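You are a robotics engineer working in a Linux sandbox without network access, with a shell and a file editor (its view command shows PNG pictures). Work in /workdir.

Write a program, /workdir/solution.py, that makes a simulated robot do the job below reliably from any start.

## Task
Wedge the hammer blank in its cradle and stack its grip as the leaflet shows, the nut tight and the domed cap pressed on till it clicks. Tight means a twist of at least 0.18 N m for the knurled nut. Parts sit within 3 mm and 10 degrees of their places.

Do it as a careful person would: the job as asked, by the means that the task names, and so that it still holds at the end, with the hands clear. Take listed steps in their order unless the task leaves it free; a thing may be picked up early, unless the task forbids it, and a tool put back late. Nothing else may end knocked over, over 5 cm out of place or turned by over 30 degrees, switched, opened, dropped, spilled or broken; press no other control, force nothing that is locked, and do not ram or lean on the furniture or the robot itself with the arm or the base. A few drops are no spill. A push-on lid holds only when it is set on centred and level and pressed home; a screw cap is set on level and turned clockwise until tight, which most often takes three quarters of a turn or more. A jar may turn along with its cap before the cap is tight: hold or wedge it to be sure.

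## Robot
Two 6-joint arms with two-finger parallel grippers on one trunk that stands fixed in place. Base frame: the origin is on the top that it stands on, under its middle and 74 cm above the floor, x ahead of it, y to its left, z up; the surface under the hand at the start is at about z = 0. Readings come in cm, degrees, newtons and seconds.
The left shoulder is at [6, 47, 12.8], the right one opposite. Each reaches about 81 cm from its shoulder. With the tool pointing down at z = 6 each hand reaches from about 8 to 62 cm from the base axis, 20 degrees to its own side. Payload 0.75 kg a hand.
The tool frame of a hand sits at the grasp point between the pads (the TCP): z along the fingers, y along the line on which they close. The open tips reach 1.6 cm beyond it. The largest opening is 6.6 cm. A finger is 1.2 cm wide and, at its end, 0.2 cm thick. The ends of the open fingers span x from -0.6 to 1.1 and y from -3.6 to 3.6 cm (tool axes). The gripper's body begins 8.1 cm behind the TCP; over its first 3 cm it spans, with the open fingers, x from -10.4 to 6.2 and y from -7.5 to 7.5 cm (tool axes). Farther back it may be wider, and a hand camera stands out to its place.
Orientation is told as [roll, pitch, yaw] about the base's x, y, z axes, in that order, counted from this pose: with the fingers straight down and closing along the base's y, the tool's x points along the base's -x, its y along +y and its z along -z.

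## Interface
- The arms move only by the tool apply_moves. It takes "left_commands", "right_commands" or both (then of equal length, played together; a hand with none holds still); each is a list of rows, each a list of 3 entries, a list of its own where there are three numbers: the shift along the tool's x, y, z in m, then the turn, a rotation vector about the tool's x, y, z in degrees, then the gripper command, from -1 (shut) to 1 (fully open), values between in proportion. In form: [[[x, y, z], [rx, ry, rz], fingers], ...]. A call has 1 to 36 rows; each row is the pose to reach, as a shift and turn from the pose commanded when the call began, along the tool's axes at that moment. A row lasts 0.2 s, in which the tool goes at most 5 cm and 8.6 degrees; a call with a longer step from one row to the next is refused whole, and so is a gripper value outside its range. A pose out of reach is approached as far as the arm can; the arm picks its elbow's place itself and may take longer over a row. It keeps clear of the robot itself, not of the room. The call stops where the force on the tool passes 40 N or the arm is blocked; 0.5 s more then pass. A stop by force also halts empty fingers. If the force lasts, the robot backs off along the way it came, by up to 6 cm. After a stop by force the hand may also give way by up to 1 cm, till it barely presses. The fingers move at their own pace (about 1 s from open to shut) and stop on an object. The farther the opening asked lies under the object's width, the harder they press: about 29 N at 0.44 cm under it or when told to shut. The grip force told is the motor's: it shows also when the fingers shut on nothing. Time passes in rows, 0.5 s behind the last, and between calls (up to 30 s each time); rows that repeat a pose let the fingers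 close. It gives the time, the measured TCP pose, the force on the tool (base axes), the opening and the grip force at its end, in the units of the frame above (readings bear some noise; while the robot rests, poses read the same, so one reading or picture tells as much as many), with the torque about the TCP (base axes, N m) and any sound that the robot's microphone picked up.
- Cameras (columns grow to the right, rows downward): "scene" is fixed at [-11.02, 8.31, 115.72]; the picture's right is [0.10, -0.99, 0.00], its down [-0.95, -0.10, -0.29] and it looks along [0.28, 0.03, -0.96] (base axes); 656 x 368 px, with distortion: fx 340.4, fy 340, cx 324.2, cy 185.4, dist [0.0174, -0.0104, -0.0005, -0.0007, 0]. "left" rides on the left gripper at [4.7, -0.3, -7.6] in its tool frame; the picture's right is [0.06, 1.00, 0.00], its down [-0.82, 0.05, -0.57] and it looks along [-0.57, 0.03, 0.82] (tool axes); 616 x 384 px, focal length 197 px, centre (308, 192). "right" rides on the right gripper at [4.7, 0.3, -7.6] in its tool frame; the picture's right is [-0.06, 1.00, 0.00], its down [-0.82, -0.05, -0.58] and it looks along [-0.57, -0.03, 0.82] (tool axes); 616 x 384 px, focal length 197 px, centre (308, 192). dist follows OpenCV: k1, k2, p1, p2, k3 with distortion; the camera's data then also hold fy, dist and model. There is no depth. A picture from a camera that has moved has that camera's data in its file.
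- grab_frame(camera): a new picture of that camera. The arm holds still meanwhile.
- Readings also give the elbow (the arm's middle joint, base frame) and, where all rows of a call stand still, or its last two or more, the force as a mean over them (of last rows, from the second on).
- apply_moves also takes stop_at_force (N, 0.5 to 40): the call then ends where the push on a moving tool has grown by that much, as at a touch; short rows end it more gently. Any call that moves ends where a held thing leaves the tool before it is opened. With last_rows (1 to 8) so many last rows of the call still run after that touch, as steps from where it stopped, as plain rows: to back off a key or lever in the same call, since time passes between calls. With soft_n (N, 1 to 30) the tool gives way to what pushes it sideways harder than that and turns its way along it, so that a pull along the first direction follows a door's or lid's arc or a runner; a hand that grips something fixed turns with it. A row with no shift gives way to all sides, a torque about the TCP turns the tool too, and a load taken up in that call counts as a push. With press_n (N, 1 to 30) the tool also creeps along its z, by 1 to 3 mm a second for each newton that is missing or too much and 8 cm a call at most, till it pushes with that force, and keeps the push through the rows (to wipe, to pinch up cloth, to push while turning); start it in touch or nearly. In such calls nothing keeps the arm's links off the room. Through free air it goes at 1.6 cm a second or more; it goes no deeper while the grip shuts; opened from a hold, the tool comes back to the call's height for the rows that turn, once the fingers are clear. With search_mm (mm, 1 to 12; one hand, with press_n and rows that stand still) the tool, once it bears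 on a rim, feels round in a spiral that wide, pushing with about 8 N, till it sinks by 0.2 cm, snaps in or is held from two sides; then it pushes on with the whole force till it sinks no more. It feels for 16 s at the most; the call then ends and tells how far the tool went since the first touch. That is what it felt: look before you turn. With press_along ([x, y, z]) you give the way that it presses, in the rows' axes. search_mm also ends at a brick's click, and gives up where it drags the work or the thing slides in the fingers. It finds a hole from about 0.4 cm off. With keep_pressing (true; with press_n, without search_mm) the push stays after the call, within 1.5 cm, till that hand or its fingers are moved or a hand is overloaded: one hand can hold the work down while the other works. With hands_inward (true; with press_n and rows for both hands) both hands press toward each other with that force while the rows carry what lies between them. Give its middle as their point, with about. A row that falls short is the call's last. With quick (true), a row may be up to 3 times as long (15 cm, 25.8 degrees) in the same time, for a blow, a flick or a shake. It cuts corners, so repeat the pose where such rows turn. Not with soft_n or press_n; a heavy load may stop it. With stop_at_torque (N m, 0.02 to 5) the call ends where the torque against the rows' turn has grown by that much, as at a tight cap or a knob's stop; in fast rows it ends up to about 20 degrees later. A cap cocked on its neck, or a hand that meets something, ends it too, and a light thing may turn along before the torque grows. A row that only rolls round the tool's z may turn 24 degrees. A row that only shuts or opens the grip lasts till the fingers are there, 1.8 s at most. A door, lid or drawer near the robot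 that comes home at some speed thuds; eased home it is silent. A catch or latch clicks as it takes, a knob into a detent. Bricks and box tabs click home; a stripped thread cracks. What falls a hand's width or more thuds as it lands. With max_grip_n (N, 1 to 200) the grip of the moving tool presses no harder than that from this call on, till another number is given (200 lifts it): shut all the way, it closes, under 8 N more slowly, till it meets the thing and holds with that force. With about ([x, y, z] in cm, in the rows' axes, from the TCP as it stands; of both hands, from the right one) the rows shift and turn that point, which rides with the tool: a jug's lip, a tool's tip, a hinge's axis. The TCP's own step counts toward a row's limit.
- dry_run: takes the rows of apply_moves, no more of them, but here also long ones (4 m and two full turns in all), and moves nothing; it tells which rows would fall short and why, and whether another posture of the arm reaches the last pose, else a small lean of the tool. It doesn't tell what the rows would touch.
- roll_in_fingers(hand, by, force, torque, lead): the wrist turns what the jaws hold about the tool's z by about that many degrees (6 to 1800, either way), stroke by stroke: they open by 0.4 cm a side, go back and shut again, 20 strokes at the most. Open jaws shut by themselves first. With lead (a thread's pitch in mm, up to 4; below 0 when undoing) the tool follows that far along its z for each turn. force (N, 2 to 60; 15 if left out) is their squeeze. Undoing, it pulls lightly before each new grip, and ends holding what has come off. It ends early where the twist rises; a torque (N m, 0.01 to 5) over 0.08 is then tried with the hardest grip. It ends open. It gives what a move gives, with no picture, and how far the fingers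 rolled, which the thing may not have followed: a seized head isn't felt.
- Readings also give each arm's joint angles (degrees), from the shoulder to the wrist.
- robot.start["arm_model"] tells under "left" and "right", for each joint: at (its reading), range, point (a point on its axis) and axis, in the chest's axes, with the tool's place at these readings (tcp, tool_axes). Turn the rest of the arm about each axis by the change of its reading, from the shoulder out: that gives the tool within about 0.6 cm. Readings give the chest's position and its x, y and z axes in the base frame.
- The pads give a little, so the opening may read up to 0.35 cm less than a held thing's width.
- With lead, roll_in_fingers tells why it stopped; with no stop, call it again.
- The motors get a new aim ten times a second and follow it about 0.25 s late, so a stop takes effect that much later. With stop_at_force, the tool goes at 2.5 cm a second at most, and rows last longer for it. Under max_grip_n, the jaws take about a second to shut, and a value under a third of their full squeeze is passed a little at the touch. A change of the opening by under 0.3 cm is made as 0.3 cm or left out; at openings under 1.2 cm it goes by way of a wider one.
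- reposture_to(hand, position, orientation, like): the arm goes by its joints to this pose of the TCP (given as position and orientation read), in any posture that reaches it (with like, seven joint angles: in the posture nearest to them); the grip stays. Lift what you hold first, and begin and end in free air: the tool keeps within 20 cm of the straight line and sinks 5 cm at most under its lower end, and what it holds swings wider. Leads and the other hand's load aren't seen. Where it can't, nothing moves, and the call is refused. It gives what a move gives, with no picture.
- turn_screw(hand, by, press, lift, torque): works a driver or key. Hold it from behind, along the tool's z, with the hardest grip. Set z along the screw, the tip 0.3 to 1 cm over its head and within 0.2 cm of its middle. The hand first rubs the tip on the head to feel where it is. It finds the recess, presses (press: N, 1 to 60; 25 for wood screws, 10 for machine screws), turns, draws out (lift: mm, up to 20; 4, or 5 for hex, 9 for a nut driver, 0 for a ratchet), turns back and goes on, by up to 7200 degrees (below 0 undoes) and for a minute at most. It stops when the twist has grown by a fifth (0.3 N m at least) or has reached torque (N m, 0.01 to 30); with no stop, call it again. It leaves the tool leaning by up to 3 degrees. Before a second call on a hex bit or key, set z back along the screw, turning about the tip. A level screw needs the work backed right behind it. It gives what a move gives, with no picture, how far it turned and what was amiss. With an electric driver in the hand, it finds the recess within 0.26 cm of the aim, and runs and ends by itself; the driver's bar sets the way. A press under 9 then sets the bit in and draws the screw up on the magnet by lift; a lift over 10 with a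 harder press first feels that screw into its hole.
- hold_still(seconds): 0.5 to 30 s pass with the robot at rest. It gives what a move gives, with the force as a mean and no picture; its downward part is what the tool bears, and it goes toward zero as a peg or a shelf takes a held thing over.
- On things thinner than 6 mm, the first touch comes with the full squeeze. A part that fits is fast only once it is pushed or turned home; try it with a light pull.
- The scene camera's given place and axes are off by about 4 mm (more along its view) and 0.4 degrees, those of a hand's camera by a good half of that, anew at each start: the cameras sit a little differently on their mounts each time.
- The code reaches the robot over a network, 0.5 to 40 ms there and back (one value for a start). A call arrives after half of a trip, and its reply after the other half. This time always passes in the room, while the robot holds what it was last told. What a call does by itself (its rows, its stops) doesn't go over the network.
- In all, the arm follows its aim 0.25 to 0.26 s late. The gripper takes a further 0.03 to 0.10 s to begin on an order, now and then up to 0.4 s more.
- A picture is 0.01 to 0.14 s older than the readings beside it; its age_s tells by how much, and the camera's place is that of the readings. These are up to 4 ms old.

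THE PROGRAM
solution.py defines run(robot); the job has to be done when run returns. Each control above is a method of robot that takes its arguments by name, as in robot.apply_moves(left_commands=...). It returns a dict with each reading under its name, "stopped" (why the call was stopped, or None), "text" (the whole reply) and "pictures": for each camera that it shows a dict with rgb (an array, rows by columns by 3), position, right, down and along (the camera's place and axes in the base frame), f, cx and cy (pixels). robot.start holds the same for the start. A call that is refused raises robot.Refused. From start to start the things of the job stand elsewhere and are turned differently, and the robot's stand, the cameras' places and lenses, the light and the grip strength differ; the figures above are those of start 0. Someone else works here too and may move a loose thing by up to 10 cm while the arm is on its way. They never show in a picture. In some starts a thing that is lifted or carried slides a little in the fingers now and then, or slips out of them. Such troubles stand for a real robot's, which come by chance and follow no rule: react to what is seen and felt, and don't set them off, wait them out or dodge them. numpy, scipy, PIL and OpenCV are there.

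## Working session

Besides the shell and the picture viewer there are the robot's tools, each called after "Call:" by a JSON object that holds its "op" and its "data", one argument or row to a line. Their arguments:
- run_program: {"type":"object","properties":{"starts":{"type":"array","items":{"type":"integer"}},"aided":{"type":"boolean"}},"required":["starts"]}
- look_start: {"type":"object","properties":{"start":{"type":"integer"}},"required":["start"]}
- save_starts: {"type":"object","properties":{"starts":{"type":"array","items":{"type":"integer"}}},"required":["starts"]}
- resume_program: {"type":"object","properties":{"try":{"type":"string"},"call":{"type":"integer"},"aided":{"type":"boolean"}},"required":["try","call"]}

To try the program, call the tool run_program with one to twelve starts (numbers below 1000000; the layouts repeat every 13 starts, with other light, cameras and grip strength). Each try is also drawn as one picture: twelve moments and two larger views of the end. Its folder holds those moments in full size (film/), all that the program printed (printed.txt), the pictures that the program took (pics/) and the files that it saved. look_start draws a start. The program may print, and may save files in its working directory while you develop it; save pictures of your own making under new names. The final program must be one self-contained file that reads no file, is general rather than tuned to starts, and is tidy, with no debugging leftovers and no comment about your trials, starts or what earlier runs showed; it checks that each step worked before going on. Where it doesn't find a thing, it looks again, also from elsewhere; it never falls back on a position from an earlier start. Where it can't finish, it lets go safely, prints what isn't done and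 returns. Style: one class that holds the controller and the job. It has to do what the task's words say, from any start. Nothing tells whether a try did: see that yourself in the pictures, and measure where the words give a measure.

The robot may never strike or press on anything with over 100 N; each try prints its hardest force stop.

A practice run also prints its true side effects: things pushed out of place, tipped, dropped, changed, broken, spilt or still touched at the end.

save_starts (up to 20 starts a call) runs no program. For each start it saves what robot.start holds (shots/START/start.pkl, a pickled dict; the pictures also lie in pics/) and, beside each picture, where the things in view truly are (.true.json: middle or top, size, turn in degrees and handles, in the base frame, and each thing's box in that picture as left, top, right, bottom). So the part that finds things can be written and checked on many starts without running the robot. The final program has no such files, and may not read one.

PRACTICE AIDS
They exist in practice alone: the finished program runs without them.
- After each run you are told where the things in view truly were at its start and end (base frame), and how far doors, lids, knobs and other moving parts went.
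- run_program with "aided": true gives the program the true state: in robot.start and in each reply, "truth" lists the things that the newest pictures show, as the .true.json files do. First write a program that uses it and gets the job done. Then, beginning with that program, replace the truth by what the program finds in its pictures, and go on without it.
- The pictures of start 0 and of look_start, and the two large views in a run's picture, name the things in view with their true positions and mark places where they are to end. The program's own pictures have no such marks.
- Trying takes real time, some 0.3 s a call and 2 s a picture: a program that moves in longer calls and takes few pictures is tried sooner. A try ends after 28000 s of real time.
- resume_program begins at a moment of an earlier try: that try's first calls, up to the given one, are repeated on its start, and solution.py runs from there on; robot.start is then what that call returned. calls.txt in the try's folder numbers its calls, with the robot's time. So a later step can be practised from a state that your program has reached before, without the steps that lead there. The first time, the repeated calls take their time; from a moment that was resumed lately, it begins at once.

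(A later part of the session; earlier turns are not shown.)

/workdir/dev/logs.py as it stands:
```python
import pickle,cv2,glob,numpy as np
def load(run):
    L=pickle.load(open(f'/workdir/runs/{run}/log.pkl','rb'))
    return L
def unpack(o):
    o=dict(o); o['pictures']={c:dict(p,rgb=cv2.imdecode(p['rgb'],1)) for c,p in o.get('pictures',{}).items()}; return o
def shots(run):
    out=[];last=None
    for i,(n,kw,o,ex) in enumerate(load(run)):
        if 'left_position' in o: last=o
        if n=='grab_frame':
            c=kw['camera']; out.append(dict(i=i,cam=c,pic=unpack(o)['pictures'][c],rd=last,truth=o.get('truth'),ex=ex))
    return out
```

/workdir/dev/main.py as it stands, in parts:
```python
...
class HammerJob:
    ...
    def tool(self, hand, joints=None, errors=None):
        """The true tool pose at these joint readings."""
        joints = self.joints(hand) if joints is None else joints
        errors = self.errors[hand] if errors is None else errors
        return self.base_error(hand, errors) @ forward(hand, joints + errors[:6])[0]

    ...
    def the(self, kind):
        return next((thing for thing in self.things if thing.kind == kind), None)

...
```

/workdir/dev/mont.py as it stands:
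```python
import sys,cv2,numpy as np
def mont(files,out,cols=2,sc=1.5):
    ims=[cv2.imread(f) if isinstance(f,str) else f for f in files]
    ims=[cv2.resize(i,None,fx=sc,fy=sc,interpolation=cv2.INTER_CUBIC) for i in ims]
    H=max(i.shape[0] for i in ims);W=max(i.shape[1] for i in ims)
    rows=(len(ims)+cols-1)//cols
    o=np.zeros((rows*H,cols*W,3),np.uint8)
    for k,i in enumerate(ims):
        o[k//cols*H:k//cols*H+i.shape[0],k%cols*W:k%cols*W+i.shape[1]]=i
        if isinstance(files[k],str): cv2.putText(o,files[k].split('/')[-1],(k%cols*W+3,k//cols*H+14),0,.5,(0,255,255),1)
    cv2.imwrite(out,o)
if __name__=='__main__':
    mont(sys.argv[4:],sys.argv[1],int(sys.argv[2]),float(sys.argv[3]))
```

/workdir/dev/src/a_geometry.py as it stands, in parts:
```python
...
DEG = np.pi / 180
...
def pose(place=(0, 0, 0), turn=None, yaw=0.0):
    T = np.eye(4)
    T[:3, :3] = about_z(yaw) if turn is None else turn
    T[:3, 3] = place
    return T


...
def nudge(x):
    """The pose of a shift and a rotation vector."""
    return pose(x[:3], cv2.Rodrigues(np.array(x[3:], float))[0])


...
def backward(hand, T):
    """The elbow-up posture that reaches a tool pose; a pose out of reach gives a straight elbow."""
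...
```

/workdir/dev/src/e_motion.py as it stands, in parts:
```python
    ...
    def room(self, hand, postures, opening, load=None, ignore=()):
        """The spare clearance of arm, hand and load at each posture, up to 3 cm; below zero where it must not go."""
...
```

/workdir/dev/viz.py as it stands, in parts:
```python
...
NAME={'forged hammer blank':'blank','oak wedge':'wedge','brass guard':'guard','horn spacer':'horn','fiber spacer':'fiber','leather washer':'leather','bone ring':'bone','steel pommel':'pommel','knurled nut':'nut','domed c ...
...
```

```bash
cd /workdir && cat > tmp/tr.py <<'E'
import sys,os;sys.path.insert(0,'/workdir/dev')
from viz import *
run,base=sys.argv[1],int(sys.argv[2]); names=sys.argv[3].split(',')
L=load(run)
for i,(n,kw,o,ex) in enumerate(L):
    if n=='grab_frame':
        print(i+base,kw['camera'],[(t['name'][:8],t['centre'],t.get('yaw'),t['size']) for t in o.get('truth') or [] if any(k in t['name'] for k in names)])
E
python tmp/tr.py runs/021_start0 489 blank,wedge | cut -c1-220; head -5 runs/021_start0/notes.txt; cat dev/viz.py; cat runs/021_start0/printed.txt
```

```text
424 713s trip nut left True 0.47
426 719s   fit nut 0.78 65 0 [-0.12  0.04  0.05] [ 0.01 -0.04 -0.09]
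426 719s   fit cradle 0.66 179 4 [ 0.06 -0.04 -0.04] [0.   0.04 0.16]
426 719s   fit chart 0.48 31 1 [ 0.03  0.11 -0.01] [0.   0.03 0.09]
427 721s settle [ 0.23  0.02 -0.06] 0.33 [ 0.03 -0.19  0.48  0.08  0.03  0.03]
import sys; sys.path.insert(0,'/workdir/dev')
from main import *
from logs import *
from mont import mont
np.set_printoptions(precision=2,suppress=True,linewidth=200)
NAME={'forged hammer blank':'blank','oak wedge':'wedge','brass guard':'guard','horn spacer':'horn','fiber spacer':'fiber','leather washer':'leather','bone ring':'bone','steel pommel':'pommel','knurled nut':'nut','domed cap':'cap','leaflet':'leaflet','grip chart':'chart'}
def overlay(job,view,sc=2,fing=False,gamma=.7):
    im=cv2.resize((255*(view.rgb[:,:,::-1]/255.)**gamma).astype(np.uint8),None,fx=sc,fy=sc,interpolation=cv2.INTER_CUBIC)
    for t in job.things:
        if t.holder not in (None,view.hand): continue
        seen=job.seen_pose(view,t); P,_=job.visible_edges(view,t,seen)
        for u in (project(view.lens,apply(seen,P))+.5)*sc-.5: cv2.circle(im,(int(round(u[0])),int(round(u[1]))),1 if sc>2.5 else 0,(0,255,255),-1)
    if fing:
        for p in view.fingers:
            o=cv2.convexHull((project(view.lens,apply(inverse(job.camera_on_tool(view.hand)),p.corners))*sc).astype(np.int32)); cv2.polylines(im,[o],True,(0,0,255),1)
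    return im[::-1,::-1].copy()
class Replay:
    def __init__(s,run): s.start=unpack(load(run)[0][2]); s.shots=shots(run)
    def grab_frame(s,camera): return {'pictures':{camera:s.now['pic']}}
    def view(s,job,d):
        s.now=d; job.reply=d['rd']; return job.look(d['cam'])
calls 166 real 515 cpu 19Traceback (most recent call last):
  File "/workdir/tmp/tr.py", line 4, in <module>
    L=load(run)
  File "/workdir/dev/logs.py", line 3, in load
    L=pickle.load(open(f'/workdir/runs/{run}/log.pkl','rb'))
                  ~~~~^^^^^^^^^^^^^^^^^^^^^^^^^^^^^^^^^^^^^
FileNotFoundError: [Errno 2] No such file or directory: '/workdir/runs/runs/021_start0/log.pkl'
```

```bash
cd /workdir && python tmp/tr.py 021_start0 424 blank,wedge | cut -c1-220; cat dev/logs.py
```

```text
426 left [('forged h', [18.0, 7.9, 10.2], -90.0, [8.5, 2.6, 18.8]), ('oak wedg', [20.1, 7.9, 3.1], -90.0, [3.6, 1.6, 4.6])]
429 left [('forged h', [18.0, 7.9, 10.2], -90.0, [8.5, 2.6, 18.8]), ('oak wedg', [20.1, 7.9, 3.1], -90.0, [3.6, 1.6, 4.6])]
435 left [('forged h', [18.0, 7.9, 10.2], -90.0, [8.5, 2.6, 18.8]), ('oak wedg', [20.1, 7.9, 3.1], -90.0, [3.6, 1.6, 4.6])]
437 left [('forged h', [18.0, 7.9, 10.2], -90.0, [8.5, 2.6, 18.8]), ('oak wedg', [20.1, 7.9, 3.1], -90.0, [3.6, 1.6, 4.6])]
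439 left [('forged h', [18.0, 7.9, 10.2], -90.0, [8.5, 2.6, 18.8]), ('oak wedg', [20.1, 7.9, 3.1], -90.0, [3.6, 1.6, 4.6])]
446 left [('forged h', [18.0, 8.0, 10.2], -90.0, [8.5, 2.6, 18.8]), ('oak wedg', [20.1, 7.9, 3.1], -90.0, [3.6, 1.6, 4.6])]
454 left [('forged h', [18.0, 8.0, 10.2], -91.0, [8.5, 2.6, 18.8]), ('oak wedg', [20.1, 7.9, 3.1], -90.0, [3.6, 1.6, 4.6])]
460 left [('forged h', [18.0, 8.0, 10.2], -91.0, [8.5, 2.6, 18.8]), ('oak wedg', [20.1, 7.9, 3.1], -90.0, [3.6, 1.6, 4.6])]
466 left [('forged h', [18.0, 8.0, 10.2], -91.0, [8.5, 2.6, 18.8]), ('oak wedg', [20.1, 7.9, 3.1], -90.0, [3.6, 1.6, 4.6])]
472 left [('forged h', [18.0, 8.0, 10.2], -91.0, [8.5, 2.6, 18.8]), ('oak wedg', [20.1, 7.9, 3.1], -90.0, [3.6, 1.6, 4.6])]
479 left [('forged h', [18.0, 8.0, 10.2], -91.0, [8.5, 2.6, 18.8]), ('oak wedg', [20.1, 7.9, 3.1], -90.0, [3.6, 1.6, 4.6])]
484 left [('forged h', [18.0, 8.0, 10.2], -91.0, [8.5, 2.6, 18.8]), ('oak wedg', [20.1, 7.9, 3.1], -90.0, [3.6, 1.6, 4.6])]
489 left [('forged h', [18.0, 8.0, 10.2], -91.0, [8.5, 2.6, 18.8]), ('oak wedg', [20.1, 7.9, 3.1], -90.0, [3.6, 1.6, 4.6])]
494 left [('forged h', [18.0, 8.0, 10.2], -90.0, [8.5, 2.6, 18.8]), ('oak wedg', [20.1, 7.9, 3.1], -90.0, [3.6, 1.6, 4.6])]
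498 left [('forged h', [18.0, 8.0, 10.2], -91.0, [8.5, 2.6, 18.8]), ('oak wedg', [20.1, 7.9, 3.1], -90.0, [3.6, 1.6, 4.6])]
500 left [('forged h', [18.0, 8.0, 10.2], -91.0, [8.5, 2.6, 18.8]), ('oak wedg', [20.1, 7.9, 3.1], -90.0, [3.6, 1.6, 4.6])]
504 left [('forged h', [18.0, 8.0, 10.2], -91.0, [8.5, 2.6, 18.8]), ('oak wedg', [20.1, 7.9, 3.1], -90.0, [3.6, 1.6, 4.6])]
506 left [('forged h', [18.0, 8.0, 10.2], -91.0, [8.5, 2.6, 18.8]), ('oak wedg', [20.1, 7.9, 3.1], -90.0, [3.6, 1.6, 4.6])]
510 left [('forged h', [18.0, 8.0, 10.2], -91.0, [8.5, 2.6, 18.8]), ('oak wedg', [20.1, 7.9, 3.1], -90.0, [3.6, 1.6, 4.6])]
512 left [('forged h', [18.0, 8.0, 10.2], -91.0, [8.5, 2.6, 18.8]), ('oak wedg', [20.1, 7.9, 3.1], -90.0, [3.6, 1.6, 4.6])]
516 left [('forged h', [18.0, 8.0, 10.2], -91.0, [8.5, 2.6, 18.8]), ('oak wedg', [20.1, 7.9, 3.1], -90.0, [3.6, 1.6, 4.6])]
518 left [('forged h', [18.0, 8.0, 10.2], -91.0, [8.5, 2.6, 18.8]), ('oak wedg', [20.1, 7.9, 3.1], -90.0, [3.6, 1.6, 4.6])]
522 left [('forged h', [18.0, 8.0, 10.2], -91.0, [8.5, 2.6, 18.8]), ('oak wedg', [20.1, 7.9, 3.1], -90.0, [3.6, 1.6, 4.6])]
524 left [('forged h', [18.0, 8.0, 10.2], -91.0, [8.5, 2.6, 18.8]), ('oak wedg', [20.1, 7.9, 3.1], -90.0, [3.6, 1.6, 4.6])]
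528 left [('forged h', [18.0, 8.0, 10.2], -91.0, [8.5, 2.6, 18.8]), ('oak wedg', [20.1, 7.9, 3.1], -90.0, [3.6, 1.6, 4.6])]
530 left [('forged h', [18.0, 8.0, 10.2], -91.0, [8.5, 2.6, 18.8]), ('oak wedg', [20.1, 7.9, 3.1], -90.0, [3.6, 1.6, 4.6])]
534 left [('forged h', [18.0, 8.0, 10.2], -91.0, [8.5, 2.6, 18.8]), ('oak wedg', [20.1, 7.9, 3.1], -90.0, [3.6, 1.6, 4.6])]
536 left [('forged h', [18.0, 8.0, 10.2], -91.0, [8.5, 2.6, 18.8]), ('oak wedg', [20.1, 7.9, 3.1], -90.0, [3.6, 1.6, 4.6])]
540 left [('forged h', [18.0, 8.0, 10.2], -91.0, [8.5, 2.6, 18.8]), ('oak wedg', [20.1, 7.9, 3.1], -90.0, [3.6, 1.6, 4.6])]
542 left [('forged h', [18.0, 8.0, 10.2], -91.0, [8.5, 2.6, 18.8]), ('oak wedg', [20.1, 7.9, 3.1], -90.0, [3.6, 1.6, 4.6])]
546 right [('forged h', [18.0, 8.0, 10.2], -91.0, [8.5, 2.6, 18.8]), ('oak wedg', [20.1, 7.9, 3.1], -90.0, [3.6, 1.6, 4.6])]
548 right [('forged h', [18.0, 8.0, 10.2], -91.0, [8.5, 2.6, 18.8]), ('oak wedg', [20.1, 7.9, 3.1], -90.0, [3.6, 1.6, 4.6])]
552 right [('forged h', [18.0, 8.0, 10.2], -91.0, [8.5, 2.6, 18.8]), ('oak wedg', [20.1, 7.9, 3.1], -90.0, [3.6, 1.6, 4.6])]
555 right [('forged h', [18.0, 8.0, 10.2], -91.0, [8.5, 2.6, 18.8]), ('oak wedg', [20.1, 7.9, 3.1], -90.0, [3.6, 1.6, 4.6])]
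561 right [('forged h', [18.0, 8.0, 10.2], -91.0, [8.5, 2.6, 18.8]), ('oak wedg', [20.1, 7.9, 3.1], -90.0, [3.6, 1.6, 4.6])]
563 right [('forged h', [18.0, 8.0, 10.2], -91.0, [8.5, 2.6, 18.8]), ('oak wedg', [20.1, 7.9, 3.1], -90.0, [3.6, 1.6, 4.6])]
567 right [('forged h', [18.0, 8.0, 10.2], -91.0, [8.5, 2.6, 18.8]), ('oak wedg', [20.1, 7.9, 3.1], -90.0, [3.6, 1.6, 4.6])]
569 right [('forged h', [18.3, 8.9, 10.7], -90.0, [8.5, 2.6, 18.8]), ('oak wedg', [20.1, 7.9, 3.1], -90.0, [3.6, 1.6, 4.6])]
571 right [('forged h', [18.3, 8.9, 10.7], -90.0, [8.5, 2.6, 18.8]), ('oak wedg', [20.1, 7.9, 3.1], -90.0, [3.6, 1.6, 4.6])]
576 right [('forged h', [18.3, 8.9, 10.7], -90.0, [8.5, 2.6, 18.8]), ('oak wedg', [20.1, 7.9, 3.1], -90.0, [3.6, 1.6, 4.6])]
578 right [('forged h', [18.3, 8.9, 10.6], -90.0, [8.5, 2.6, 18.8]), ('oak wedg', [20.1, 7.9, 3.1], -90.0, [3.6, 1.6, 4.6])]
580 right [('forged h', [18.3, 8.9, 10.6], -90.0, [8.5, 2.6, 18.8]), ('oak wedg', [20.1, 7.9, 3.1], -90.0, [3.6, 1.6, 4.6])]
582 right [('forged h', [18.2, 8.8, 10.6], -90.0, [8.5, 2.6, 18.8]), ('oak wedg', [20.1, 7.9, 3.1], -90.0, [3.6, 1.6, 4.6])]
584 right [('forged h', [18.2, 8.7, 10.5], -90.0, [8.5, 2.6, 18.8]), ('oak wedg', [20.1, 7.9, 3.1], -90.0, [3.6, 1.6, 4.6])]
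586 right [('forged h', [18.1, 8.7, 10.5], -90.0, [8.5, 2.6, 18.8]), ('oak wedg', [20.1, 7.9, 3.1], -90.0, [3.6, 1.6, 4.6])]
588 right [('forged h', [18.1, 8.7, 10.5], -90.0, [8.5, 2.6, 18.8]), ('oak wedg', [20.1, 7.9, 3.1], -90.0, [3.6, 1.6, 4.6])]
590 right [('forged h', [18.1, 8.7, 10.5], -90.0, [8.5, 2.6, 18.8]), ('oak wedg', [20.1, 7.9, 3.1], -90.0, [3.6, 1.6, 4.6])]
import pickle,cv2,glob,numpy as np
def load(run):
    L=pickle.load(open(f'/workdir/runs/{run}/log.pkl','rb'))
    return L
def unpack(o):
    o=dict(o); o['pictures']={c:dict(p,rgb=cv2.imdecode(p['rgb'],1)) for c,p in o.get('pictures',{}).items()}; return o
def shots(run):
    out=[];last=None
    for i,(n,kw,o,ex) in enumerate(load(run)):
        if 'left_position' in o: last=o
        if n=='grab_frame':
            c=kw['camera']; out.append(dict(i=i,cam=c,pic=unpack(o)['pictures'][c],rd=last,truth=o.get('truth'),ex=ex))
    return out
```

```bash
cd /workdir && cat > tmp/t30.py <<'E'
import sys,os;sys.path.insert(0,'/workdir/dev')
from viz import *
import pickle
L=load('021_start0'); i=568-424
n,kw,o,ex=L[i]
j=HammerJob.__new__(HammerJob); j.__dict__.update(pickle.load(open('/workdir/runs/021_start0/cp_capheld_567.pkl','rb')))
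j.reply=L[i-2][2]
h='right'; C=ex['command'][h]
print(o['stopped'],[ (k,o[k]) for k in o if k.startswith('right')])
cap=j.the('cap')
for r in kw['right_commands']:
    T=C@nudge(np.r_[np.array(r[0])*100,np.array(r[1])*DEG]); q=backward(h,T)-j.lead[h].mean(0)
    U=j.tool(h,q)
    print(U[:3,3],U[:3,2],q/DEG,j.room(h,q,1.5,cap),(U@cap.pose)[:3,3])
print(j.the('blank').pose[:3,3])
E
python tmp/t30.py
```

```text
None [('right_position', [16.34, 9.64, 23.68]), ('right_orientation', [-1.3, -18.9, 120.6]), ('right_wrist_force', [-0.5, 2.4, 1.7]), ('right_moment', [-0.12, 0.01, -0.02]), ('right_grip_width', 1.48), ('right_grip_force', 29.3), ('right_joint angles', [75.4, 44.6, 0.0, 20.5, 12.5, 100.1, -41.2]), ('right_elbow', [12.4, -22.5, 30.01]), ("right joints allow a turn about the tool's z of", [210.0, -130.0])]
[13.15 -5.23  5.49] [-0.17  0.3  -0.94] [ 74.46  12.33 111.26  20.86  41.84 -56.84] [3.] [12.97 -4.87  3.61]
[13.43 -3.4   6.6 ] [-0.18  0.3  -0.94] [ 74.53  14.26 105.96  20.38  45.2  -55.94] [3.] [13.23 -3.04  4.72]
[13.83 -0.88  8.29] [-0.19  0.3  -0.94] [ 74.63  17.16  98.01  19.68  50.25 -54.59] [2.93] [13.61 -0.52  6.41]
[14.21  1.38  9.98] [-0.2   0.29 -0.93] [ 74.73  20.05  90.06  18.97  55.3  -53.24] [1.85] [13.98  1.74  8.11]
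[14.58  3.37 11.68] [-0.2   0.29 -0.93] [ 74.83  22.95  82.1   18.26  60.35 -51.89] [0.66] [14.35  3.72  9.8 ]
[14.94  5.09 13.35] [-0.21  0.29 -0.94] [ 74.93  25.84  74.15  17.55  65.4  -50.54] [-0.27] [14.7   5.43 11.47]
[15.28  6.52 14.98] [-0.21  0.28 -0.94] [ 75.03  28.74  66.2   16.84  70.45 -49.19] [-0.41] [15.04  6.86 13.1 ]
[15.59  7.68 16.56] [-0.2   0.28 -0.94] [ 75.13  31.63  58.25  16.14  75.5  -47.84] [-0.63] [15.36  8.01 14.68]
[15.88  8.56 18.07] [-0.2   0.27 -0.94] [ 75.24  34.53  50.3   15.43  80.55 -46.49] [-0.57] [15.66  8.88 16.19]
[16.14  9.16 19.5 ] [-0.19  0.27 -0.95] [ 75.34  37.42  42.34  14.72  85.6  -45.14] [0.08] [15.94  9.47 17.61]
[16.37  9.48 20.83] [-0.18  0.26 -0.95] [ 75.44  40.31  34.39  14.01  90.65 -43.79] [0.39] [16.19  9.78 18.94]
[16.56  9.53 22.05] [-0.16  0.26 -0.95] [ 75.54  43.21  26.44  13.3   95.7  -42.44] [1.21] [16.41  9.82 20.15]
[16.67  9.41 22.79] [-0.16  0.25 -0.95] [ 75.61  45.14  21.14  12.83  99.06 -41.54] [-5.] [16.53  9.69 20.89]
[16.72  9.31 23.14] [-0.15  0.25 -0.96] [ 75.64  46.1   18.49  12.6  100.75 -41.09] [-5.] [16.59  9.58 21.24]
[16.72  9.31 23.14] [-0.15  0.25 -0.96] [ 75.64  46.1   18.49  12.6  100.75 -41.09] [-5.] [16.59  9.58 21.24]
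[17.1   9.23 23.11] [-0.15  0.25 -0.96] [ 75.22  45.87  19.01  12.67 100.48 -41.47] [-5.] [16.97  9.51 21.21]
[17.88  8.02  0.86]
```

```bash
cd /workdir && for d in runs/006* runs/017*; do echo $d $(stat -c '%y' $d/printed.txt | cut -c12-19) $(stat -c '%y' $d/log.pkl | cut -c12-19) $(tail -1 $d/printed.txt); done; ls dev tmp shots | head -120; cat dev/offline.py tmp/t12.py
```

```text
runs/006_start0 16:05:50 16:05:50 calls 52 real 64 cpu 1
runs/006_start10 16:05:10 16:05:10 calls 2 real 1 cpu 0
runs/006_start4 16:05:48 16:05:48 calls 52 real 64 cpu 1
runs/006_start6 16:05:51 16:05:51 calls 52 real 65 cpu 1
runs/006_start8 16:05:09 16:05:09 calls 2 real 1 cpu 0
runs/006_start9 16:05:50 16:05:50 calls 52 real 64 cpu 1
runs/017_start0 17:18:16 17:18:16 calls 288 real 490 cpu 21
dev:
ba.py
base.py
build.sh
devbase.py
e1.py
e10.py
e11.py
e12.py
e13.py
e14.py
e15.py
e2.py
e3.py
e4.py
e5.py
e6.py
e7.py
e8.py
e9.py
geo.py
harness.py
jt.py
kin.py
logs.py
main.py
mk.sh
mont.py
offline.py
pics.py
src
viz.py
zoom.py

shots:
0
1
10
11
12
2
3
4
5
6
7
8
9

tmp:
a.png
all.png
b.png
ba.pkl
c.png
cal.pkl
cards.py
d.png
fit0.pkl
m.py
mask.pkl
o1
o2
s0.png
s1.png
s10.png
s11.png
s12.png
s2.png
s3.png
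s4.png
s5.png
s6.png
s7.png
s8.png
s9.png
t1.py
t10.py
t11.py
t12.py
t13.py
t14.py
t2.py
t20.py
t21.py
t3.py
t30.py
t4.py
t5.py
t6.py
t7.py
t8.py
t9.py
tr.py
import sys;sys.path.insert(0,'/workdir/dev')
from viz import *
import pickle,json,glob,time
PX={0:((70,86),(281,87),(303,106),(401,130),(234,176)),1:((132,81),(342,78),(380,116),(480,109),(283,183)),2:((82,103),(293,95),(340,114),(439,128),(267,181)),3:((112,71),(328,73),(383,130),(473,90),(287,176)),4:((78,93),(288,89),(333,91),(428,65),(268,170)),5:((120,62),(330,97),(354,107),(448,139),(288,178)),6:((112,100),(320,122),(348,88),(445,110),(291,177)),7:((122,68),(333,85),(393,97),(487,63),(291,173)),8:((105,101),(315,106),(347,129),(447,126),(264,201)),9:((70,64),(283,66),(303,69),(404,64),(236,177)),10:((103,124),(313,122),(332,118),(432,123),(288,175)),11:((72,83),(284,62),(302,76),(403,65),(256,177)),12:((124,71),(336,73),(363,100),(460,120),(283,172))}
def truth_pose(t):
    k=NAME[t['name']]; c=np.array(t['centre'],float); y=t['yaw']*DEG
    if k in CARDS: return pose((c[0],c[1],0),yaw=y+np.pi/2)@pose((-9.65,0,0))
    return pose((c[0],c[1],0),yaw=y)
def layout(s,cls=HammerJob):
    class R: start=pickle.load(open(f'/workdir/shots/{s}/start.pkl','rb'))
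    j=cls(R); P=[55-np.array(p[::-1])/5 for p in PX[s%13]]
    for k,a,b in (('leaflet',P[0],P[1]),('chart',P[2],P[3])):
        d=a-b; j.add_thing(k,pose((*(a+b)/2,0),yaw=np.arctan2(d[1],d[0])-np.pi/2),lying(.1,1))
    j.add_thing('cradle',pose((P[4][0]-1.2,P[4][1],0),yaw=-np.pi/2),lying(.1,1))
    T={}
    for f in glob.glob(f'/workdir/shots/{s}/pics/*.true.json'):
        for t in json.load(open(f))['things']: T[(t['name'],tuple(t['centre']))]=t
    for t in T.values():
        if NAME.get(t['name']) not in (None,)+CARDS: j.add_thing(NAME[t['name']],truth_pose(t),lying(.1,1))
    return j
def setpose(j,h,T):
    j.reply=dict(j.reply); j.reply[h+'_position']=T[:3,3]; j.reply[h+'_orientation']=Rotation.from_matrix(T[:3,:3]@about_y(np.pi).T).as_euler('xyz',degrees=True)
def tilt(g): z=g.pose[:3,2]; x=g.pose[:3,0]; return round(np.degrees(np.arctan2(-x[2],-z[2])))
import sys;sys.path.insert(0,'dev')
from offline import *
for s in map(int,sys.argv[1:]):
    j=layout(s); t0=time.time(); out=[]
    for h in HANDS: setpose(j,h,HOME[h])
    for k in ('blank',)+SMALL_PARTS:
        th=next((t for t in j.things if t.kind==k and not t.built),None)
        if th is None: out.append(k+'?'); continue
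        txt=k[:3]
        for _ in range(3):
            try: tr=j.plan_trip(th)
            except Setback as e: txt+=' FAIL(%d fits,%d takes)'%(len(j.ways_to_fit(th)),len(j.ways_to_take(th,th.pose))); th.pose=j.berths(th)[0][0]; break
            txt+=' %s%d/%.1f'%(tr.hand[0].upper(),tilt(tr.grasp),tr.strain); th.pose=tr.end
            if k=='wedge' and tr.last: txt+=' w%.1f '%tr.grasp.width+str((j.posture(tr.hand,tr.end@tr.grasp.pose)/DEG).round())
            if tr.last: break
        if k not in('blank','wedge'): th.pose=j.the('blank').pose@pose((0,0,j.seat_height()))
        th.built=True; out.append(txt)
    print(s,'%.0fs'%(time.time()-t0),' | '.join(out),flush=True)
```

```bash
cd /workdir && cat > tmp/rd.py <<'E'
import sys,os;sys.path.insert(0,'/workdir/dev')
from viz import *
run,base,a,b,h=sys.argv[1],int(sys.argv[2]),int(sys.argv[3]),int(sys.argv[4]),sys.argv[5]
L=load(run)
for c in range(a,min(b+1,base+len(L))):
    n,kw,o,ex=L[c-base]
    if h+'_position' in o:
        print(c,n[:6],len(kw.get(h+'_commands',[])),{k:v for k,v in kw.items() if 'commands' not in k and k!='hand'},o[h+'_position'],'j6',o[h+'_joint angles'][6],'F',o[h+'_wrist_force'],'M',o[h+'_moment'],'w',o[h+'_grip_width'],o[h+'_grip_force'],o['stopped'],[l for l in o['text'].split('\n') if not l.startswith(('left','right','chest','time','truth'))])
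    elif n=='grab_frame': print(c,'   pic',[(t['centre'],t.get('yaw')) for t in o.get('truth') or [] if NAME.get(t['name']) in sys.argv[6:]])
E
python tmp/rd.py 021_start0 424 476 522 left nut | cut -c1-250; cat dev/e13.py dev/e14.py; cut -c1-250 runs/020_start0/notes.txt | grep -v ' fit ' | tail -30
```

```text
476 apply_ 19 {'stop_at_torque': 0.1} [17.52, 7.81, 19.36] j6 -154.8 F [0.2, -1.0, 0.3] M [0.02, 0.06, 0.18] w 2.57 29.0 None []
477 apply_ 2 {} [17.57, 7.78, 19.36] j6 -155.0 F [0.4, -3.9, 1.3] M [0.04, 0.07, 0.08] w 3.47 0.0 None []
478 apply_ 19 {} [17.54, 7.8, 19.29] j6 154.4 F [1.6, -5.3, 1.8] M [0.11, -0.02, -0.08] w 3.47 0.0 None []
479    pic [([18.0, 8.0, 18.1], 70.0)]
480 apply_ 2 {} [17.55, 7.86, 19.29] j6 154.5 F [0.7, 0.2, -0.9] M [-0.12, -0.12, -0.08] w 2.54 28.7 None []
481 apply_ 19 {'stop_at_torque': 0.1} [17.54, 7.87, 19.23] j6 -154.4 F [1.1, -4.1, -0.2] M [0.11, 0.04, 0.09] w 2.54 28.8 None []
482 apply_ 2 {} [17.49, 7.87, 19.23] j6 -154.7 F [0.3, -1.1, -0.3] M [-0.02, -0.06, 0.1] w 3.51 0.1 None []
483 apply_ 19 {} [17.48, 7.96, 19.26] j6 154.3 F [-0.5, 3.0, -3.0] M [-0.06, -0.08, -0.09] w 3.51 0.0 None []
484    pic [([18.0, 8.0, 18.0], 120.0)]
485 apply_ 2 {} [17.51, 7.97, 19.27] j6 154.5 F [0.3, 1.6, 0.1] M [-0.05, 0.08, -0.08] w 2.57 29.4 None []
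486 apply_ 19 {'stop_at_torque': 0.1} [17.52, 7.92, 19.22] j6 -154.4 F [0.5, -4.7, 0.4] M [0.19, -0.03, 0.08] w 2.54 29.4 None []
487 apply_ 2 {} [17.56, 7.93, 19.23] j6 -154.6 F [0.0, -1.1, 0.0] M [-0.01, 0.02, 0.1] w 3.55 0.0 None []
488 apply_ 19 {} [17.56, 7.88, 19.27] j6 154.6 F [0.8, -0.8, -1.4] M [0.06, -0.01, -0.12] w 3.55 0.0 None []
489    pic [([18.0, 8.0, 17.9], 175.0)]
490 apply_ 2 {} [17.52, 7.88, 19.28] j6 154.7 F [0.2, -1.1, -0.4] M [0.02, -0.02, -0.1] w 2.57 28.3 None []
491 apply_ 19 {'stop_at_torque': 0.1} [17.54, 7.91, 19.29] j6 61.4 F [-0.4, 1.8, 0.3] M [-0.02, -0.01, -0.22] w 2.54 29.0 stopped in row 7 (left hand): the torque grew by the amount asked; the commanded pose is now the measured one ['stopped in row 7
492 apply_ 2 {} [17.55, 7.91, 19.29] j6 61.8 F [-0.8, 1.9, -0.8] M [-0.05, -0.08, -0.11] w 3.55 0.1 None []
493 apply_ 7 {} [17.58, 7.89, 19.29] j6 0.5 F [0.8, -1.7, 1.4] M [0.02, 0.0, 0.1] w 3.55 0.1 None []
494    pic [([18.0, 8.0, 17.9], 89.0)]
495 apply_ 2 {} [17.55, 7.94, 19.28] j6 0.5 F [-1.4, 2.4, -0.5] M [-0.01, -0.09, 0.0] w 2.54 28.7 None []
496 apply_ 9 {} [17.55, 7.91, 19.28] j6 -19.6 F [0.8, -3.8, 2.8] M [0.14, 0.03, 0.24] w 2.54 29.1 None []
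497 apply_ 2 {} [17.57, 7.9, 19.28] j6 -20.1 F [0.5, -0.6, 0.8] M [-0.04, -0.05, 0.12] w 3.51 0.0 None []
498    pic [([18.0, 8.0, 17.9], 73.0)]
499 apply_ 4 {} [17.53, 7.9, 19.28] j6 -0.7 F [1.1, -2.3, 0.8] M [0.08, -0.04, -0.07] w 3.51 0.1 None []
500    pic [([18.0, 8.0, 17.9], 73.0)]
501 apply_ 2 {} [17.53, 7.87, 19.26] j6 -0.3 F [-0.8, 1.8, -0.8] M [-0.17, 0.03, -0.12] w 2.57 29.5 None []
502 apply_ 8 {} [17.55, 7.87, 19.26] j6 -19.1 F [0.9, -3.7, 2.5] M [0.14, 0.1, 0.22] w 2.57 28.8 None []
503 apply_ 2 {} [17.55, 7.9, 19.25] j6 -19.5 F [-0.8, 3.4, -0.7] M [-0.04, -0.06, 0.09] w 3.47 0.0 None []
504    pic [([18.0, 8.0, 17.9], 54.0)]
505 apply_ 4 {} [17.54, 7.9, 19.26] j6 -0.9 F [-1.1, 2.3, -1.2] M [-0.12, 0.02, -0.1] w 3.47 0.1 None []
506    pic [([18.0, 8.0, 17.9], 54.0)]
507 apply_ 2 {} [17.56, 7.88, 19.26] j6 -0.7 F [0.3, -1.3, 1.6] M [0.13, 0.13, -0.05] w 2.54 28.7 None []
508 apply_ 8 {} [17.55, 7.92, 19.26] j6 -18.9 F [-1.4, -0.6, 1.0] M [0.06, 0.13, 0.26] w 2.54 28.6 None []
509 apply_ 2 {} [17.57, 7.91, 19.27] j6 -19.5 F [-0.2, 0.7, 0.0] M [0.05, 0.09, 0.05] w 3.51 0.0 None []
510    pic [([18.0, 8.0, 17.9], 47.0)]
511 apply_ 4 {} [17.55, 7.93, 19.27] j6 -0.5 F [0.6, 0.1, -0.3] M [-0.09, -0.01, -0.07] w 3.51 0.1 None []
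512    pic [([18.0, 8.0, 17.9], 47.0)]
513 apply_ 2 {} [17.52, 7.91, 19.27] j6 -0.5 F [1.3, -3.2, 3.1] M [0.18, -0.06, 0.04] w 2.57 28.8 None []
514 apply_ 8 {} [17.52, 7.9, 19.27] j6 -19.1 F [-1.1, 3.3, 0.0] M [-0.2, 0.05, 0.25] w 2.54 29.3 None []
515 apply_ 2 {} [17.56, 7.89, 19.27] j6 -19.8 F [0.7, -2.8, 1.4] M [0.06, 0.09, 0.05] w 3.51 0.0 None []
516    pic [([18.0, 8.0, 17.9], 46.0)]
517 apply_ 4 {} [17.5, 7.94, 19.29] j6 -0.9 F [-0.6, 1.0, -0.3] M [-0.01, -0.04, -0.12] w 3.51 0.1 None []
518    pic [([18.0, 8.0, 17.9], 46.0)]
519 apply_ 2 {} [17.52, 7.9, 19.29] j6 -0.7 F [1.4, -1.0, 1.3] M [0.09, 0.1, -0.1] w 2.57 29.1 None []
520 apply_ 8 {} [17.53, 7.97, 19.29] j6 -18.8 F [-0.3, -1.2, 0.8] M [0.06, 0.13, 0.28] w 2.54 28.4 None []
521 apply_ 2 {} [17.61, 7.91, 19.24] j6 -18.9 F [1.0, -1.5, 0.4] M [0.04, 0.09, 0.11] w 3.51 0.0 None []
522    pic [([18.0, 8.0, 17.9], 46.0)]
class Dev(DevBase):
    def roll(s,hand,to,step=22,**o):
        by=to-s.joints(hand)[5]/DEG
        return s.send(hand,[s.command[hand]@pose(yaw=by*DEG*k) for k in eased(abs(by)/step)],**o)
    def main(s):
        blank,nut=s.the('blank'),s.the('nut'); hand=nut.holder
        def rep(tag):
            s.look(hand); s.note(tag,s.tool(hand)[:3,3],s.joints(hand)[5]/DEG,s.reply[hand+'_wrist_force'],s.reply[hand+'_moment'],s.reply[hand+'_grip_width'],s.true('nut'),s.true('blank')[0][:2],s.extra())
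        s.roll(hand,155,stop_at_torque=.15); rep('first')
        s.let_go(nut,blank.pose@pose((0,0,s.seat_height()+.55)),doubt(.03,.03,.1,.5,.5,1))
        for k in range(10):
            s.roll(hand,-155)
            s.loosen(nut,doubt(.02,.02,.1,.1,.1,1)); s.loosen(blank,doubt(0.04, 0.04, 0.02, 0.1, 0.1, 0.3))
            ok=s.check(hand,nut); h=(inverse(blank.pose)@nut.pose)[2,3]-s.seat_height()
            G=aim(apply(nut.pose,(0,0,1.7)),heading(s.tool(hand))/DEG+180)
            s.settle(hand,G,(.1,.1,.15),tries=3)
            s.set_jaws(hand,0); rep('grip %s %.2f'%(ok,h))
            done=not s.roll(hand,155,stop_at_torque=.15); rep('turned')
            if done: break
            s.set_jaws(hand,3.5)
        s.checkpoint('nutsnug')
        for k in range(12):
            s.send(hand,[s.command[hand]@pose(yaw=2*DEG)]*3); rep('more')
class Dev(DevBase):
    def main(s):
        hand='left'
        def rep(tag):
            s.look(hand); s.note(tag,'%.1f'%(s.joints(hand)[5]/DEG),s.reply[hand+'_moment'][2],s.reply[hand+'_grip_width'],s.reply[hand+'_grip_force'],s.true('nut')[0][:2],s.true('blank')[0][1],s.extra())
        def turn(by,step=4):
            s.send(hand,[s.command[hand]@pose(yaw=by*DEG*k) for k in list(eased(abs(by)/step))+[1]*2]); rep('turn %d'%by)
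        turn(100,20)
        for k in range(10): turn(20,8)
        s.set_jaws(hand,3.5); turn(-150,22); turn(20,8); turn(-20,8); s.set_jaws(hand,0)
        for k in range(6): turn(20,4)
515 839s turn 100 -54.7 0.13 2.57 29.10 ([18.0, 8.0, 17.9], 14.0) -91.00 []
517 841s turn 20 -34.8 0.13 2.57 28.60 ([18.0, 8.0, 17.9], -6.0) -91.00 []
519 843s turn 20 -14.9 0.14 2.57 29.10 ([18.0, 8.0, 17.9], -26.0) -91.00 []
521 845s turn 20 4.7 0.15 2.57 29.10 ([18.0, 8.0, 17.9], -45.0) -91.00 []
523 847s turn 20 24.9 0.15 2.57 29.20 ([18.0, 8.0, 17.9], -65.0) -91.00 []
525 849s turn 20 45.0 0.20 2.57 29.30 ([18.0, 8.0, 17.9], -85.0) -91.00 []
527 851s turn 20 64.6 0.21 2.54 28.60 ([18.0, 8.0, 17.9], -92.0) -91.00 []
529 853s turn 20 84.7 0.23 2.54 29.10 ([18.0, 8.0, 17.9], -111.0) -91.00 []
531 855s turn 20 104.6 0.32 2.54 28.90 ([18.0, 8.0, 17.9], -129.0) -91.00 []
533 857s turn 20 124.7 0.38 2.54 28.70 ([18.0, 8.0, 17.8], -147.0) -91.00 []
535 859s turn 20 144.9 0.13 2.54 29.10 ([17.9, 8.1, 17.9], -154.0) -91.00 []
538 862s turn -150 -4.2 -0.06 3.51 0.10 ([18.0, 8.0, 17.8], -154.0) -91.00 []
540 864s turn 20 14.9 0.12 3.51 0.00 ([18.0, 8.0, 17.8], -154.0) -91.00 []
542 866s turn -20 -4.1 -0.08 3.51 0.10 ([18.0, 8.0, 17.8], -154.0) -91.00 []
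545 870s turn 20 14.3 0.31 2.54 28.90 ([18.0, 8.0, 17.8], -156.0) -91.00 []
547 872s turn 20 34.5 0.27 2.50 29.80 ([18.0, 7.7, 17.9], -157.0) -91.00 []
549 875s turn 20 54.8 0.16 2.15 28.80 ([17.8, 7.5, 18.0], -156.0) -90.00 []
551 877s turn 20 74.8 0.27 1.72 29.60 ([17.4, 7.5, 18.0], -161.0) -90.00 []
```

```bash
cd /workdir && cut -c1-420 runs/018_start0/notes.txt | grep -v ' fit \|settle' | tail -12; cut -c1-250 runs/019_start0/notes.txt | grep -v ' fit \|settle' | tail -22; cat dev/e12.py
```

```text
442 739s ready [-0.1  -0.05  0.47]
443 741s down [ 0.12 -0.   -0.47]
443 741s CHECKPOINT nuton
444 741s on [17.82  7.68 20.99] 17.02 [-0.6, 0.4, -1.7] [-0.11, -0.07, 0.0] 2.57 [([17.9, 8.0, 20.0], -58.0, [2.7, 2.7, 1.2])] ([18.0, 7.9, 10.2], -90.0) []
446 743s lower 1.2 left 0.06 [17.87  7.73 20.38] 17.05 [1.6, -4.0, 0.1] [0.05, 0.04, 0.03] 2.57 [([18.0, 8.0, 19.4], -58.0, [2.7, 2.7, 1.2])] ([18.0, 7.9, 10.2], -90.0) []
448 744s lower 0.6 left 0.17 [17.84  7.69 19.88] 17.03 [-0.5, 2.8, -2.6] [-0.07, -0.09, 0.0] 2.57 [([18.0, 8.0, 18.9], -58.0, [2.7, 2.7, 1.2])] ([18.0, 8.0, 10.2], -90.0) []
450 746s lower 0.0 left 0.34 [17.83  7.73 19.45] 16.89 [0.1, -0.4, 0.3] [-0.02, -0.08, 0.03] 2.57 [([18.0, 8.0, 18.5], -58.0, [2.7, 2.7, 1.2])] ([18.0, 8.0, 10.2], -90.0) []
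452 747s lower -0.4 left 0.73 [17.87  7.72 19.44] 16.81 [-0.4, 3.1, 4.0] [-0.02, 0.01, 0.02] 2.57 [([18.0, 8.0, 18.5], -58.0, [2.7, 2.7, 1.2])] ([18.0, 8.0, 10.2], -90.0) []
452 747s CHECKPOINT nutdown
454 812s roll [18.27  7.63 19.32] 151.35 [-2.3, 6.3, -2.6] [-0.1, 0.04, 0.08] 6.16 [([18.0, 8.0, 18.3], 144.0, [2.7, 2.7, 1.2])] ([18.0, 8.0, 10.2], -91.0) ['fingers rolled: 490.0', 'strokes: 8']
456 838s roll [17.83  7.57 19.35] 175.30 [0.4, -0.7, 0.3] [-0.17, 0.11, -0.04] 2.65 [([17.9, 8.0, 18.3], 143.0, [2.7, 2.7, 1.2])] ([17.9, 8.0, 10.2], -91.0) ['fingers rolled: 3.0', 'strokes: 3', 'stopped: the arm has no room for the strokes']
458 874s roll [17.72  7.64 19.53] 155.36 [3.1, -5.4, 3.4] [0.07, 0.06, 0.12] 2.61 [([17.8, 8.0, 18.3], 140.0, [2.7, 2.7, 1.2])] ([17.9, 8.0, 10.2], -91.0) ['fingers rolled: 5.0', 'strokes: 3', 'stopped: the arm has no room for the strokes']
481 789s turned [17.94  7.93 19.2 ] 154.34 [-0.2, -1.0, 0.0] [-0.1, 0.07, 0.09] 2.57 [([18.1, 8.0, 18.2], -40.0, [2.7, 2.7, 1.2])] ([18.0, 8.0, 10.2], -91.0) []
486 796s grip True 0.27 [17.91  7.94 19.26] -154.64 [-0.5, 2.8, -0.8] [-0.16, 0.01, -0.08] 2.57 [([18.0, 8.0, 18.2], -40.0, [2.7, 2.7, 1.2])] ([18.0, 8.0, 10.2], -91.0) []
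488 800s turned [17.94  7.91 19.2 ] 154.38 [-0.2, -1.9, -0.7] [-0.08, 0.03, 0.12] 2.57 [([18.1, 8.0, 18.1], 11.0, [2.7, 2.7, 1.2])] ([18.1, 8.0, 10.2], -91.0) []
494 808s grip True 0.14 [17.91  7.98 19.16] -154.54 [-1.1, 2.8, 0.5] [-0.13, 0.06, 0.04] 2.54 [([18.0, 8.0, 18.1], 11.0, [2.7, 2.7, 1.2])] ([18.0, 8.0, 10.2], -91.0) []
496 814s turned [17.86  7.93 19.09] 154.66 [1.5, -3.4, 0.2] [-0.07, 0.15, 0.13] 2.54 [([18.1, 8.0, 18.0], 61.0, [2.7, 2.7, 1.2])] ([18.0, 8.0, 10.2], -91.0) []
501 820s grip True 0.02 [17.88  7.98 19.15] -154.40 [-1.3, 3.4, 0.4] [-0.14, 0.1, -0.09] 2.57 [([18.0, 8.0, 18.0], 61.0, [2.7, 2.7, 1.2])] ([18.0, 8.0, 10.2], -91.0) []
503 826s turned [17.91  7.95 19.1 ] 154.04 [0.5, -2.7, 0.2] [-0.08, 0.04, 0.1] 2.54 [([18.1, 8.0, 17.9], 114.0, [2.7, 2.7, 1.2])] ([18.0, 8.0, 10.2], -91.0) []
511 836s grip True -0.08 [17.89  7.86 18.9 ] -154.59 [0.6, -2.2, 0.2] [0.08, 0.11, 0.01] 2.57 [([18.0, 8.0, 17.9], 114.0, [2.7, 2.7, 1.2])] ([18.0, 8.0, 10.2], -91.0) []
513 843s turned [17.97  7.91 18.85] 87.25 [0.0, -0.2, 0.4] [-0.12, 0.0, -0.33] 2.54 [([18.0, 8.0, 17.9], -115.0, [2.7, 2.7, 1.2])] ([18.0, 8.0, 10.2], -89.0) ['stopped in row 14 (left hand): the torque grew by the amount asked; the commanded pose is 
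513 843s CHECKPOINT nutsnug
515 844s more [17.99  7.9  18.85] 87.52 [1.9, -4.5, 4.7] [0.22, 0.15, 0.19] 2.54 [([18.0, 8.0, 17.9], -115.0, [2.7, 2.7, 1.2])] ([18.0, 8.0, 10.2], -89.0) []
517 845s more [17.98  7.9  18.85] 89.43 [0.7, -3.7, 3.8] [0.15, 0.09, 0.21] 2.54 [([18.0, 8.0, 17.9], -116.0, [2.7, 2.7, 1.2])] ([18.0, 8.0, 10.2], -91.0) []
519 846s more [18.    7.9  18.85] 91.54 [0.9, -4.3, 3.3] [0.27, 0.07, 0.27] 2.54 [([18.0, 8.0, 17.9], -117.0, [2.7, 2.7, 1.2])] ([18.0, 8.0, 10.2], -91.0) []
521 848s more [18.    7.91 18.85] 93.31 [0.1, 0.9, -0.4] [-0.22, 0.07, 0.3] 2.54 [([18.0, 8.0, 17.9], -118.0, [2.7, 2.7, 1.2])] ([18.0, 8.0, 10.2], -91.0) []
523 849s more [18.01  7.9  18.85] 95.56 [1.0, -3.6, 2.9] [0.15, 0.1, 0.28] 2.54 [([18.0, 8.0, 17.9], -120.0, [2.7, 2.7, 1.2])] ([18.0, 8.0, 10.2], -91.0) []
525 850s more [18.02  7.91 18.85] 97.31 [-1.4, 1.3, 0.2] [-0.18, 0.05, 0.31] 2.54 [([18.0, 8.0, 17.9], -122.0, [2.7, 2.7, 1.2])] ([18.0, 8.0, 10.2], -91.0) []
527 851s more [18.02  7.91 18.85] 99.60 [-1.1, 1.1, 0.0] [-0.26, 0.05, 0.31] 2.54 [([18.0, 8.0, 17.9], -124.0, [2.7, 2.7, 1.2])] ([18.0, 8.0, 10.2], -91.0) []
529 852s more [18.02  7.9  18.85] 101.27 [-1.0, 0.6, 0.7] [-0.23, 0.08, 0.3] 2.54 [([18.0, 8.0, 17.9], -125.0, [2.7, 2.7, 1.2])] ([18.0, 8.0, 10.2], -91.0) []
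531 854s more [18.03  7.9  18.84] 103.58 [-0.5, -3.3, 0.4] [0.14, 0.12, 0.3] 2.54 [([18.0, 8.0, 17.9], -127.0, [2.7, 2.7, 1.2])] ([18.0, 8.0, 10.2], -91.0) []
533 855s more [18.03  7.91 18.85] 105.20 [-1.4, 2.4, -0.7] [-0.31, 0.06, 0.3] 2.54 [([18.0, 8.0, 17.9], -128.0, [2.7, 2.7, 1.2])] ([18.0, 8.0, 10.2], -91.0) []
535 856s more [18.04  7.9  18.85] 107.46 [0.1, -3.4, 1.2] [0.2, 0.05, 0.28] 2.54 [([18.0, 8.0, 17.9], -131.0, [2.7, 2.7, 1.2])] ([18.0, 8.0, 10.2], -91.0) []
537 857s more [18.03  7.91 18.85] 109.44 [-0.8, 0.1, -0.6] [-0.15, 0.09, 0.32] 2.54 [([18.0, 8.0, 17.9], -132.0, [2.7, 2.7, 1.2])] ([18.0, 8.0, 10.2], -91.0) []
class Dev(DevBase):
    def main(s):
        blank,nut=s.the('blank'),s.the('nut')
        while True:
            trip=s.plan_trip(nut); s.note('trip',trip.hand,trip.last,trip.strain); s.take(nut,trip)
            if trip.last: break
            s.set_down(nut,trip.end)
        hand=trip.hand; s.checkpoint('nutheld')
        s.note('in hand',nut.pose[:3,3])
        seat=s.over_stud(nut,trip.end,(.07,.07),(.28,.38)); s.checkpoint('nuton')
        def rep(tag):
            s.look(hand); s.note(tag,s.tool(hand)[:3,3],s.joints(hand)[5]/DEG,s.reply[hand+'_wrist_force'],s.reply[hand+'_moment'],s.reply[hand+'_grip_width'],s.true('nut'),s.true('blank')[0][:2],s.extra())
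        rep('on')
        for h in (1.2,.6,0,-.4):
            left=s.lower(nut,raised(seat,h)); rep('lower %.1f left %.2f'%(h,left))
            if left>.6: break
        s.checkpoint('nutdown')
        for k in range(3):
            s.reply=s.robot.roll_in_fingers(hand=hand,by=720,force=15,torque=.25,lead=1.0); rep('roll')
            if 'twist' in s.reply['text']: break
```

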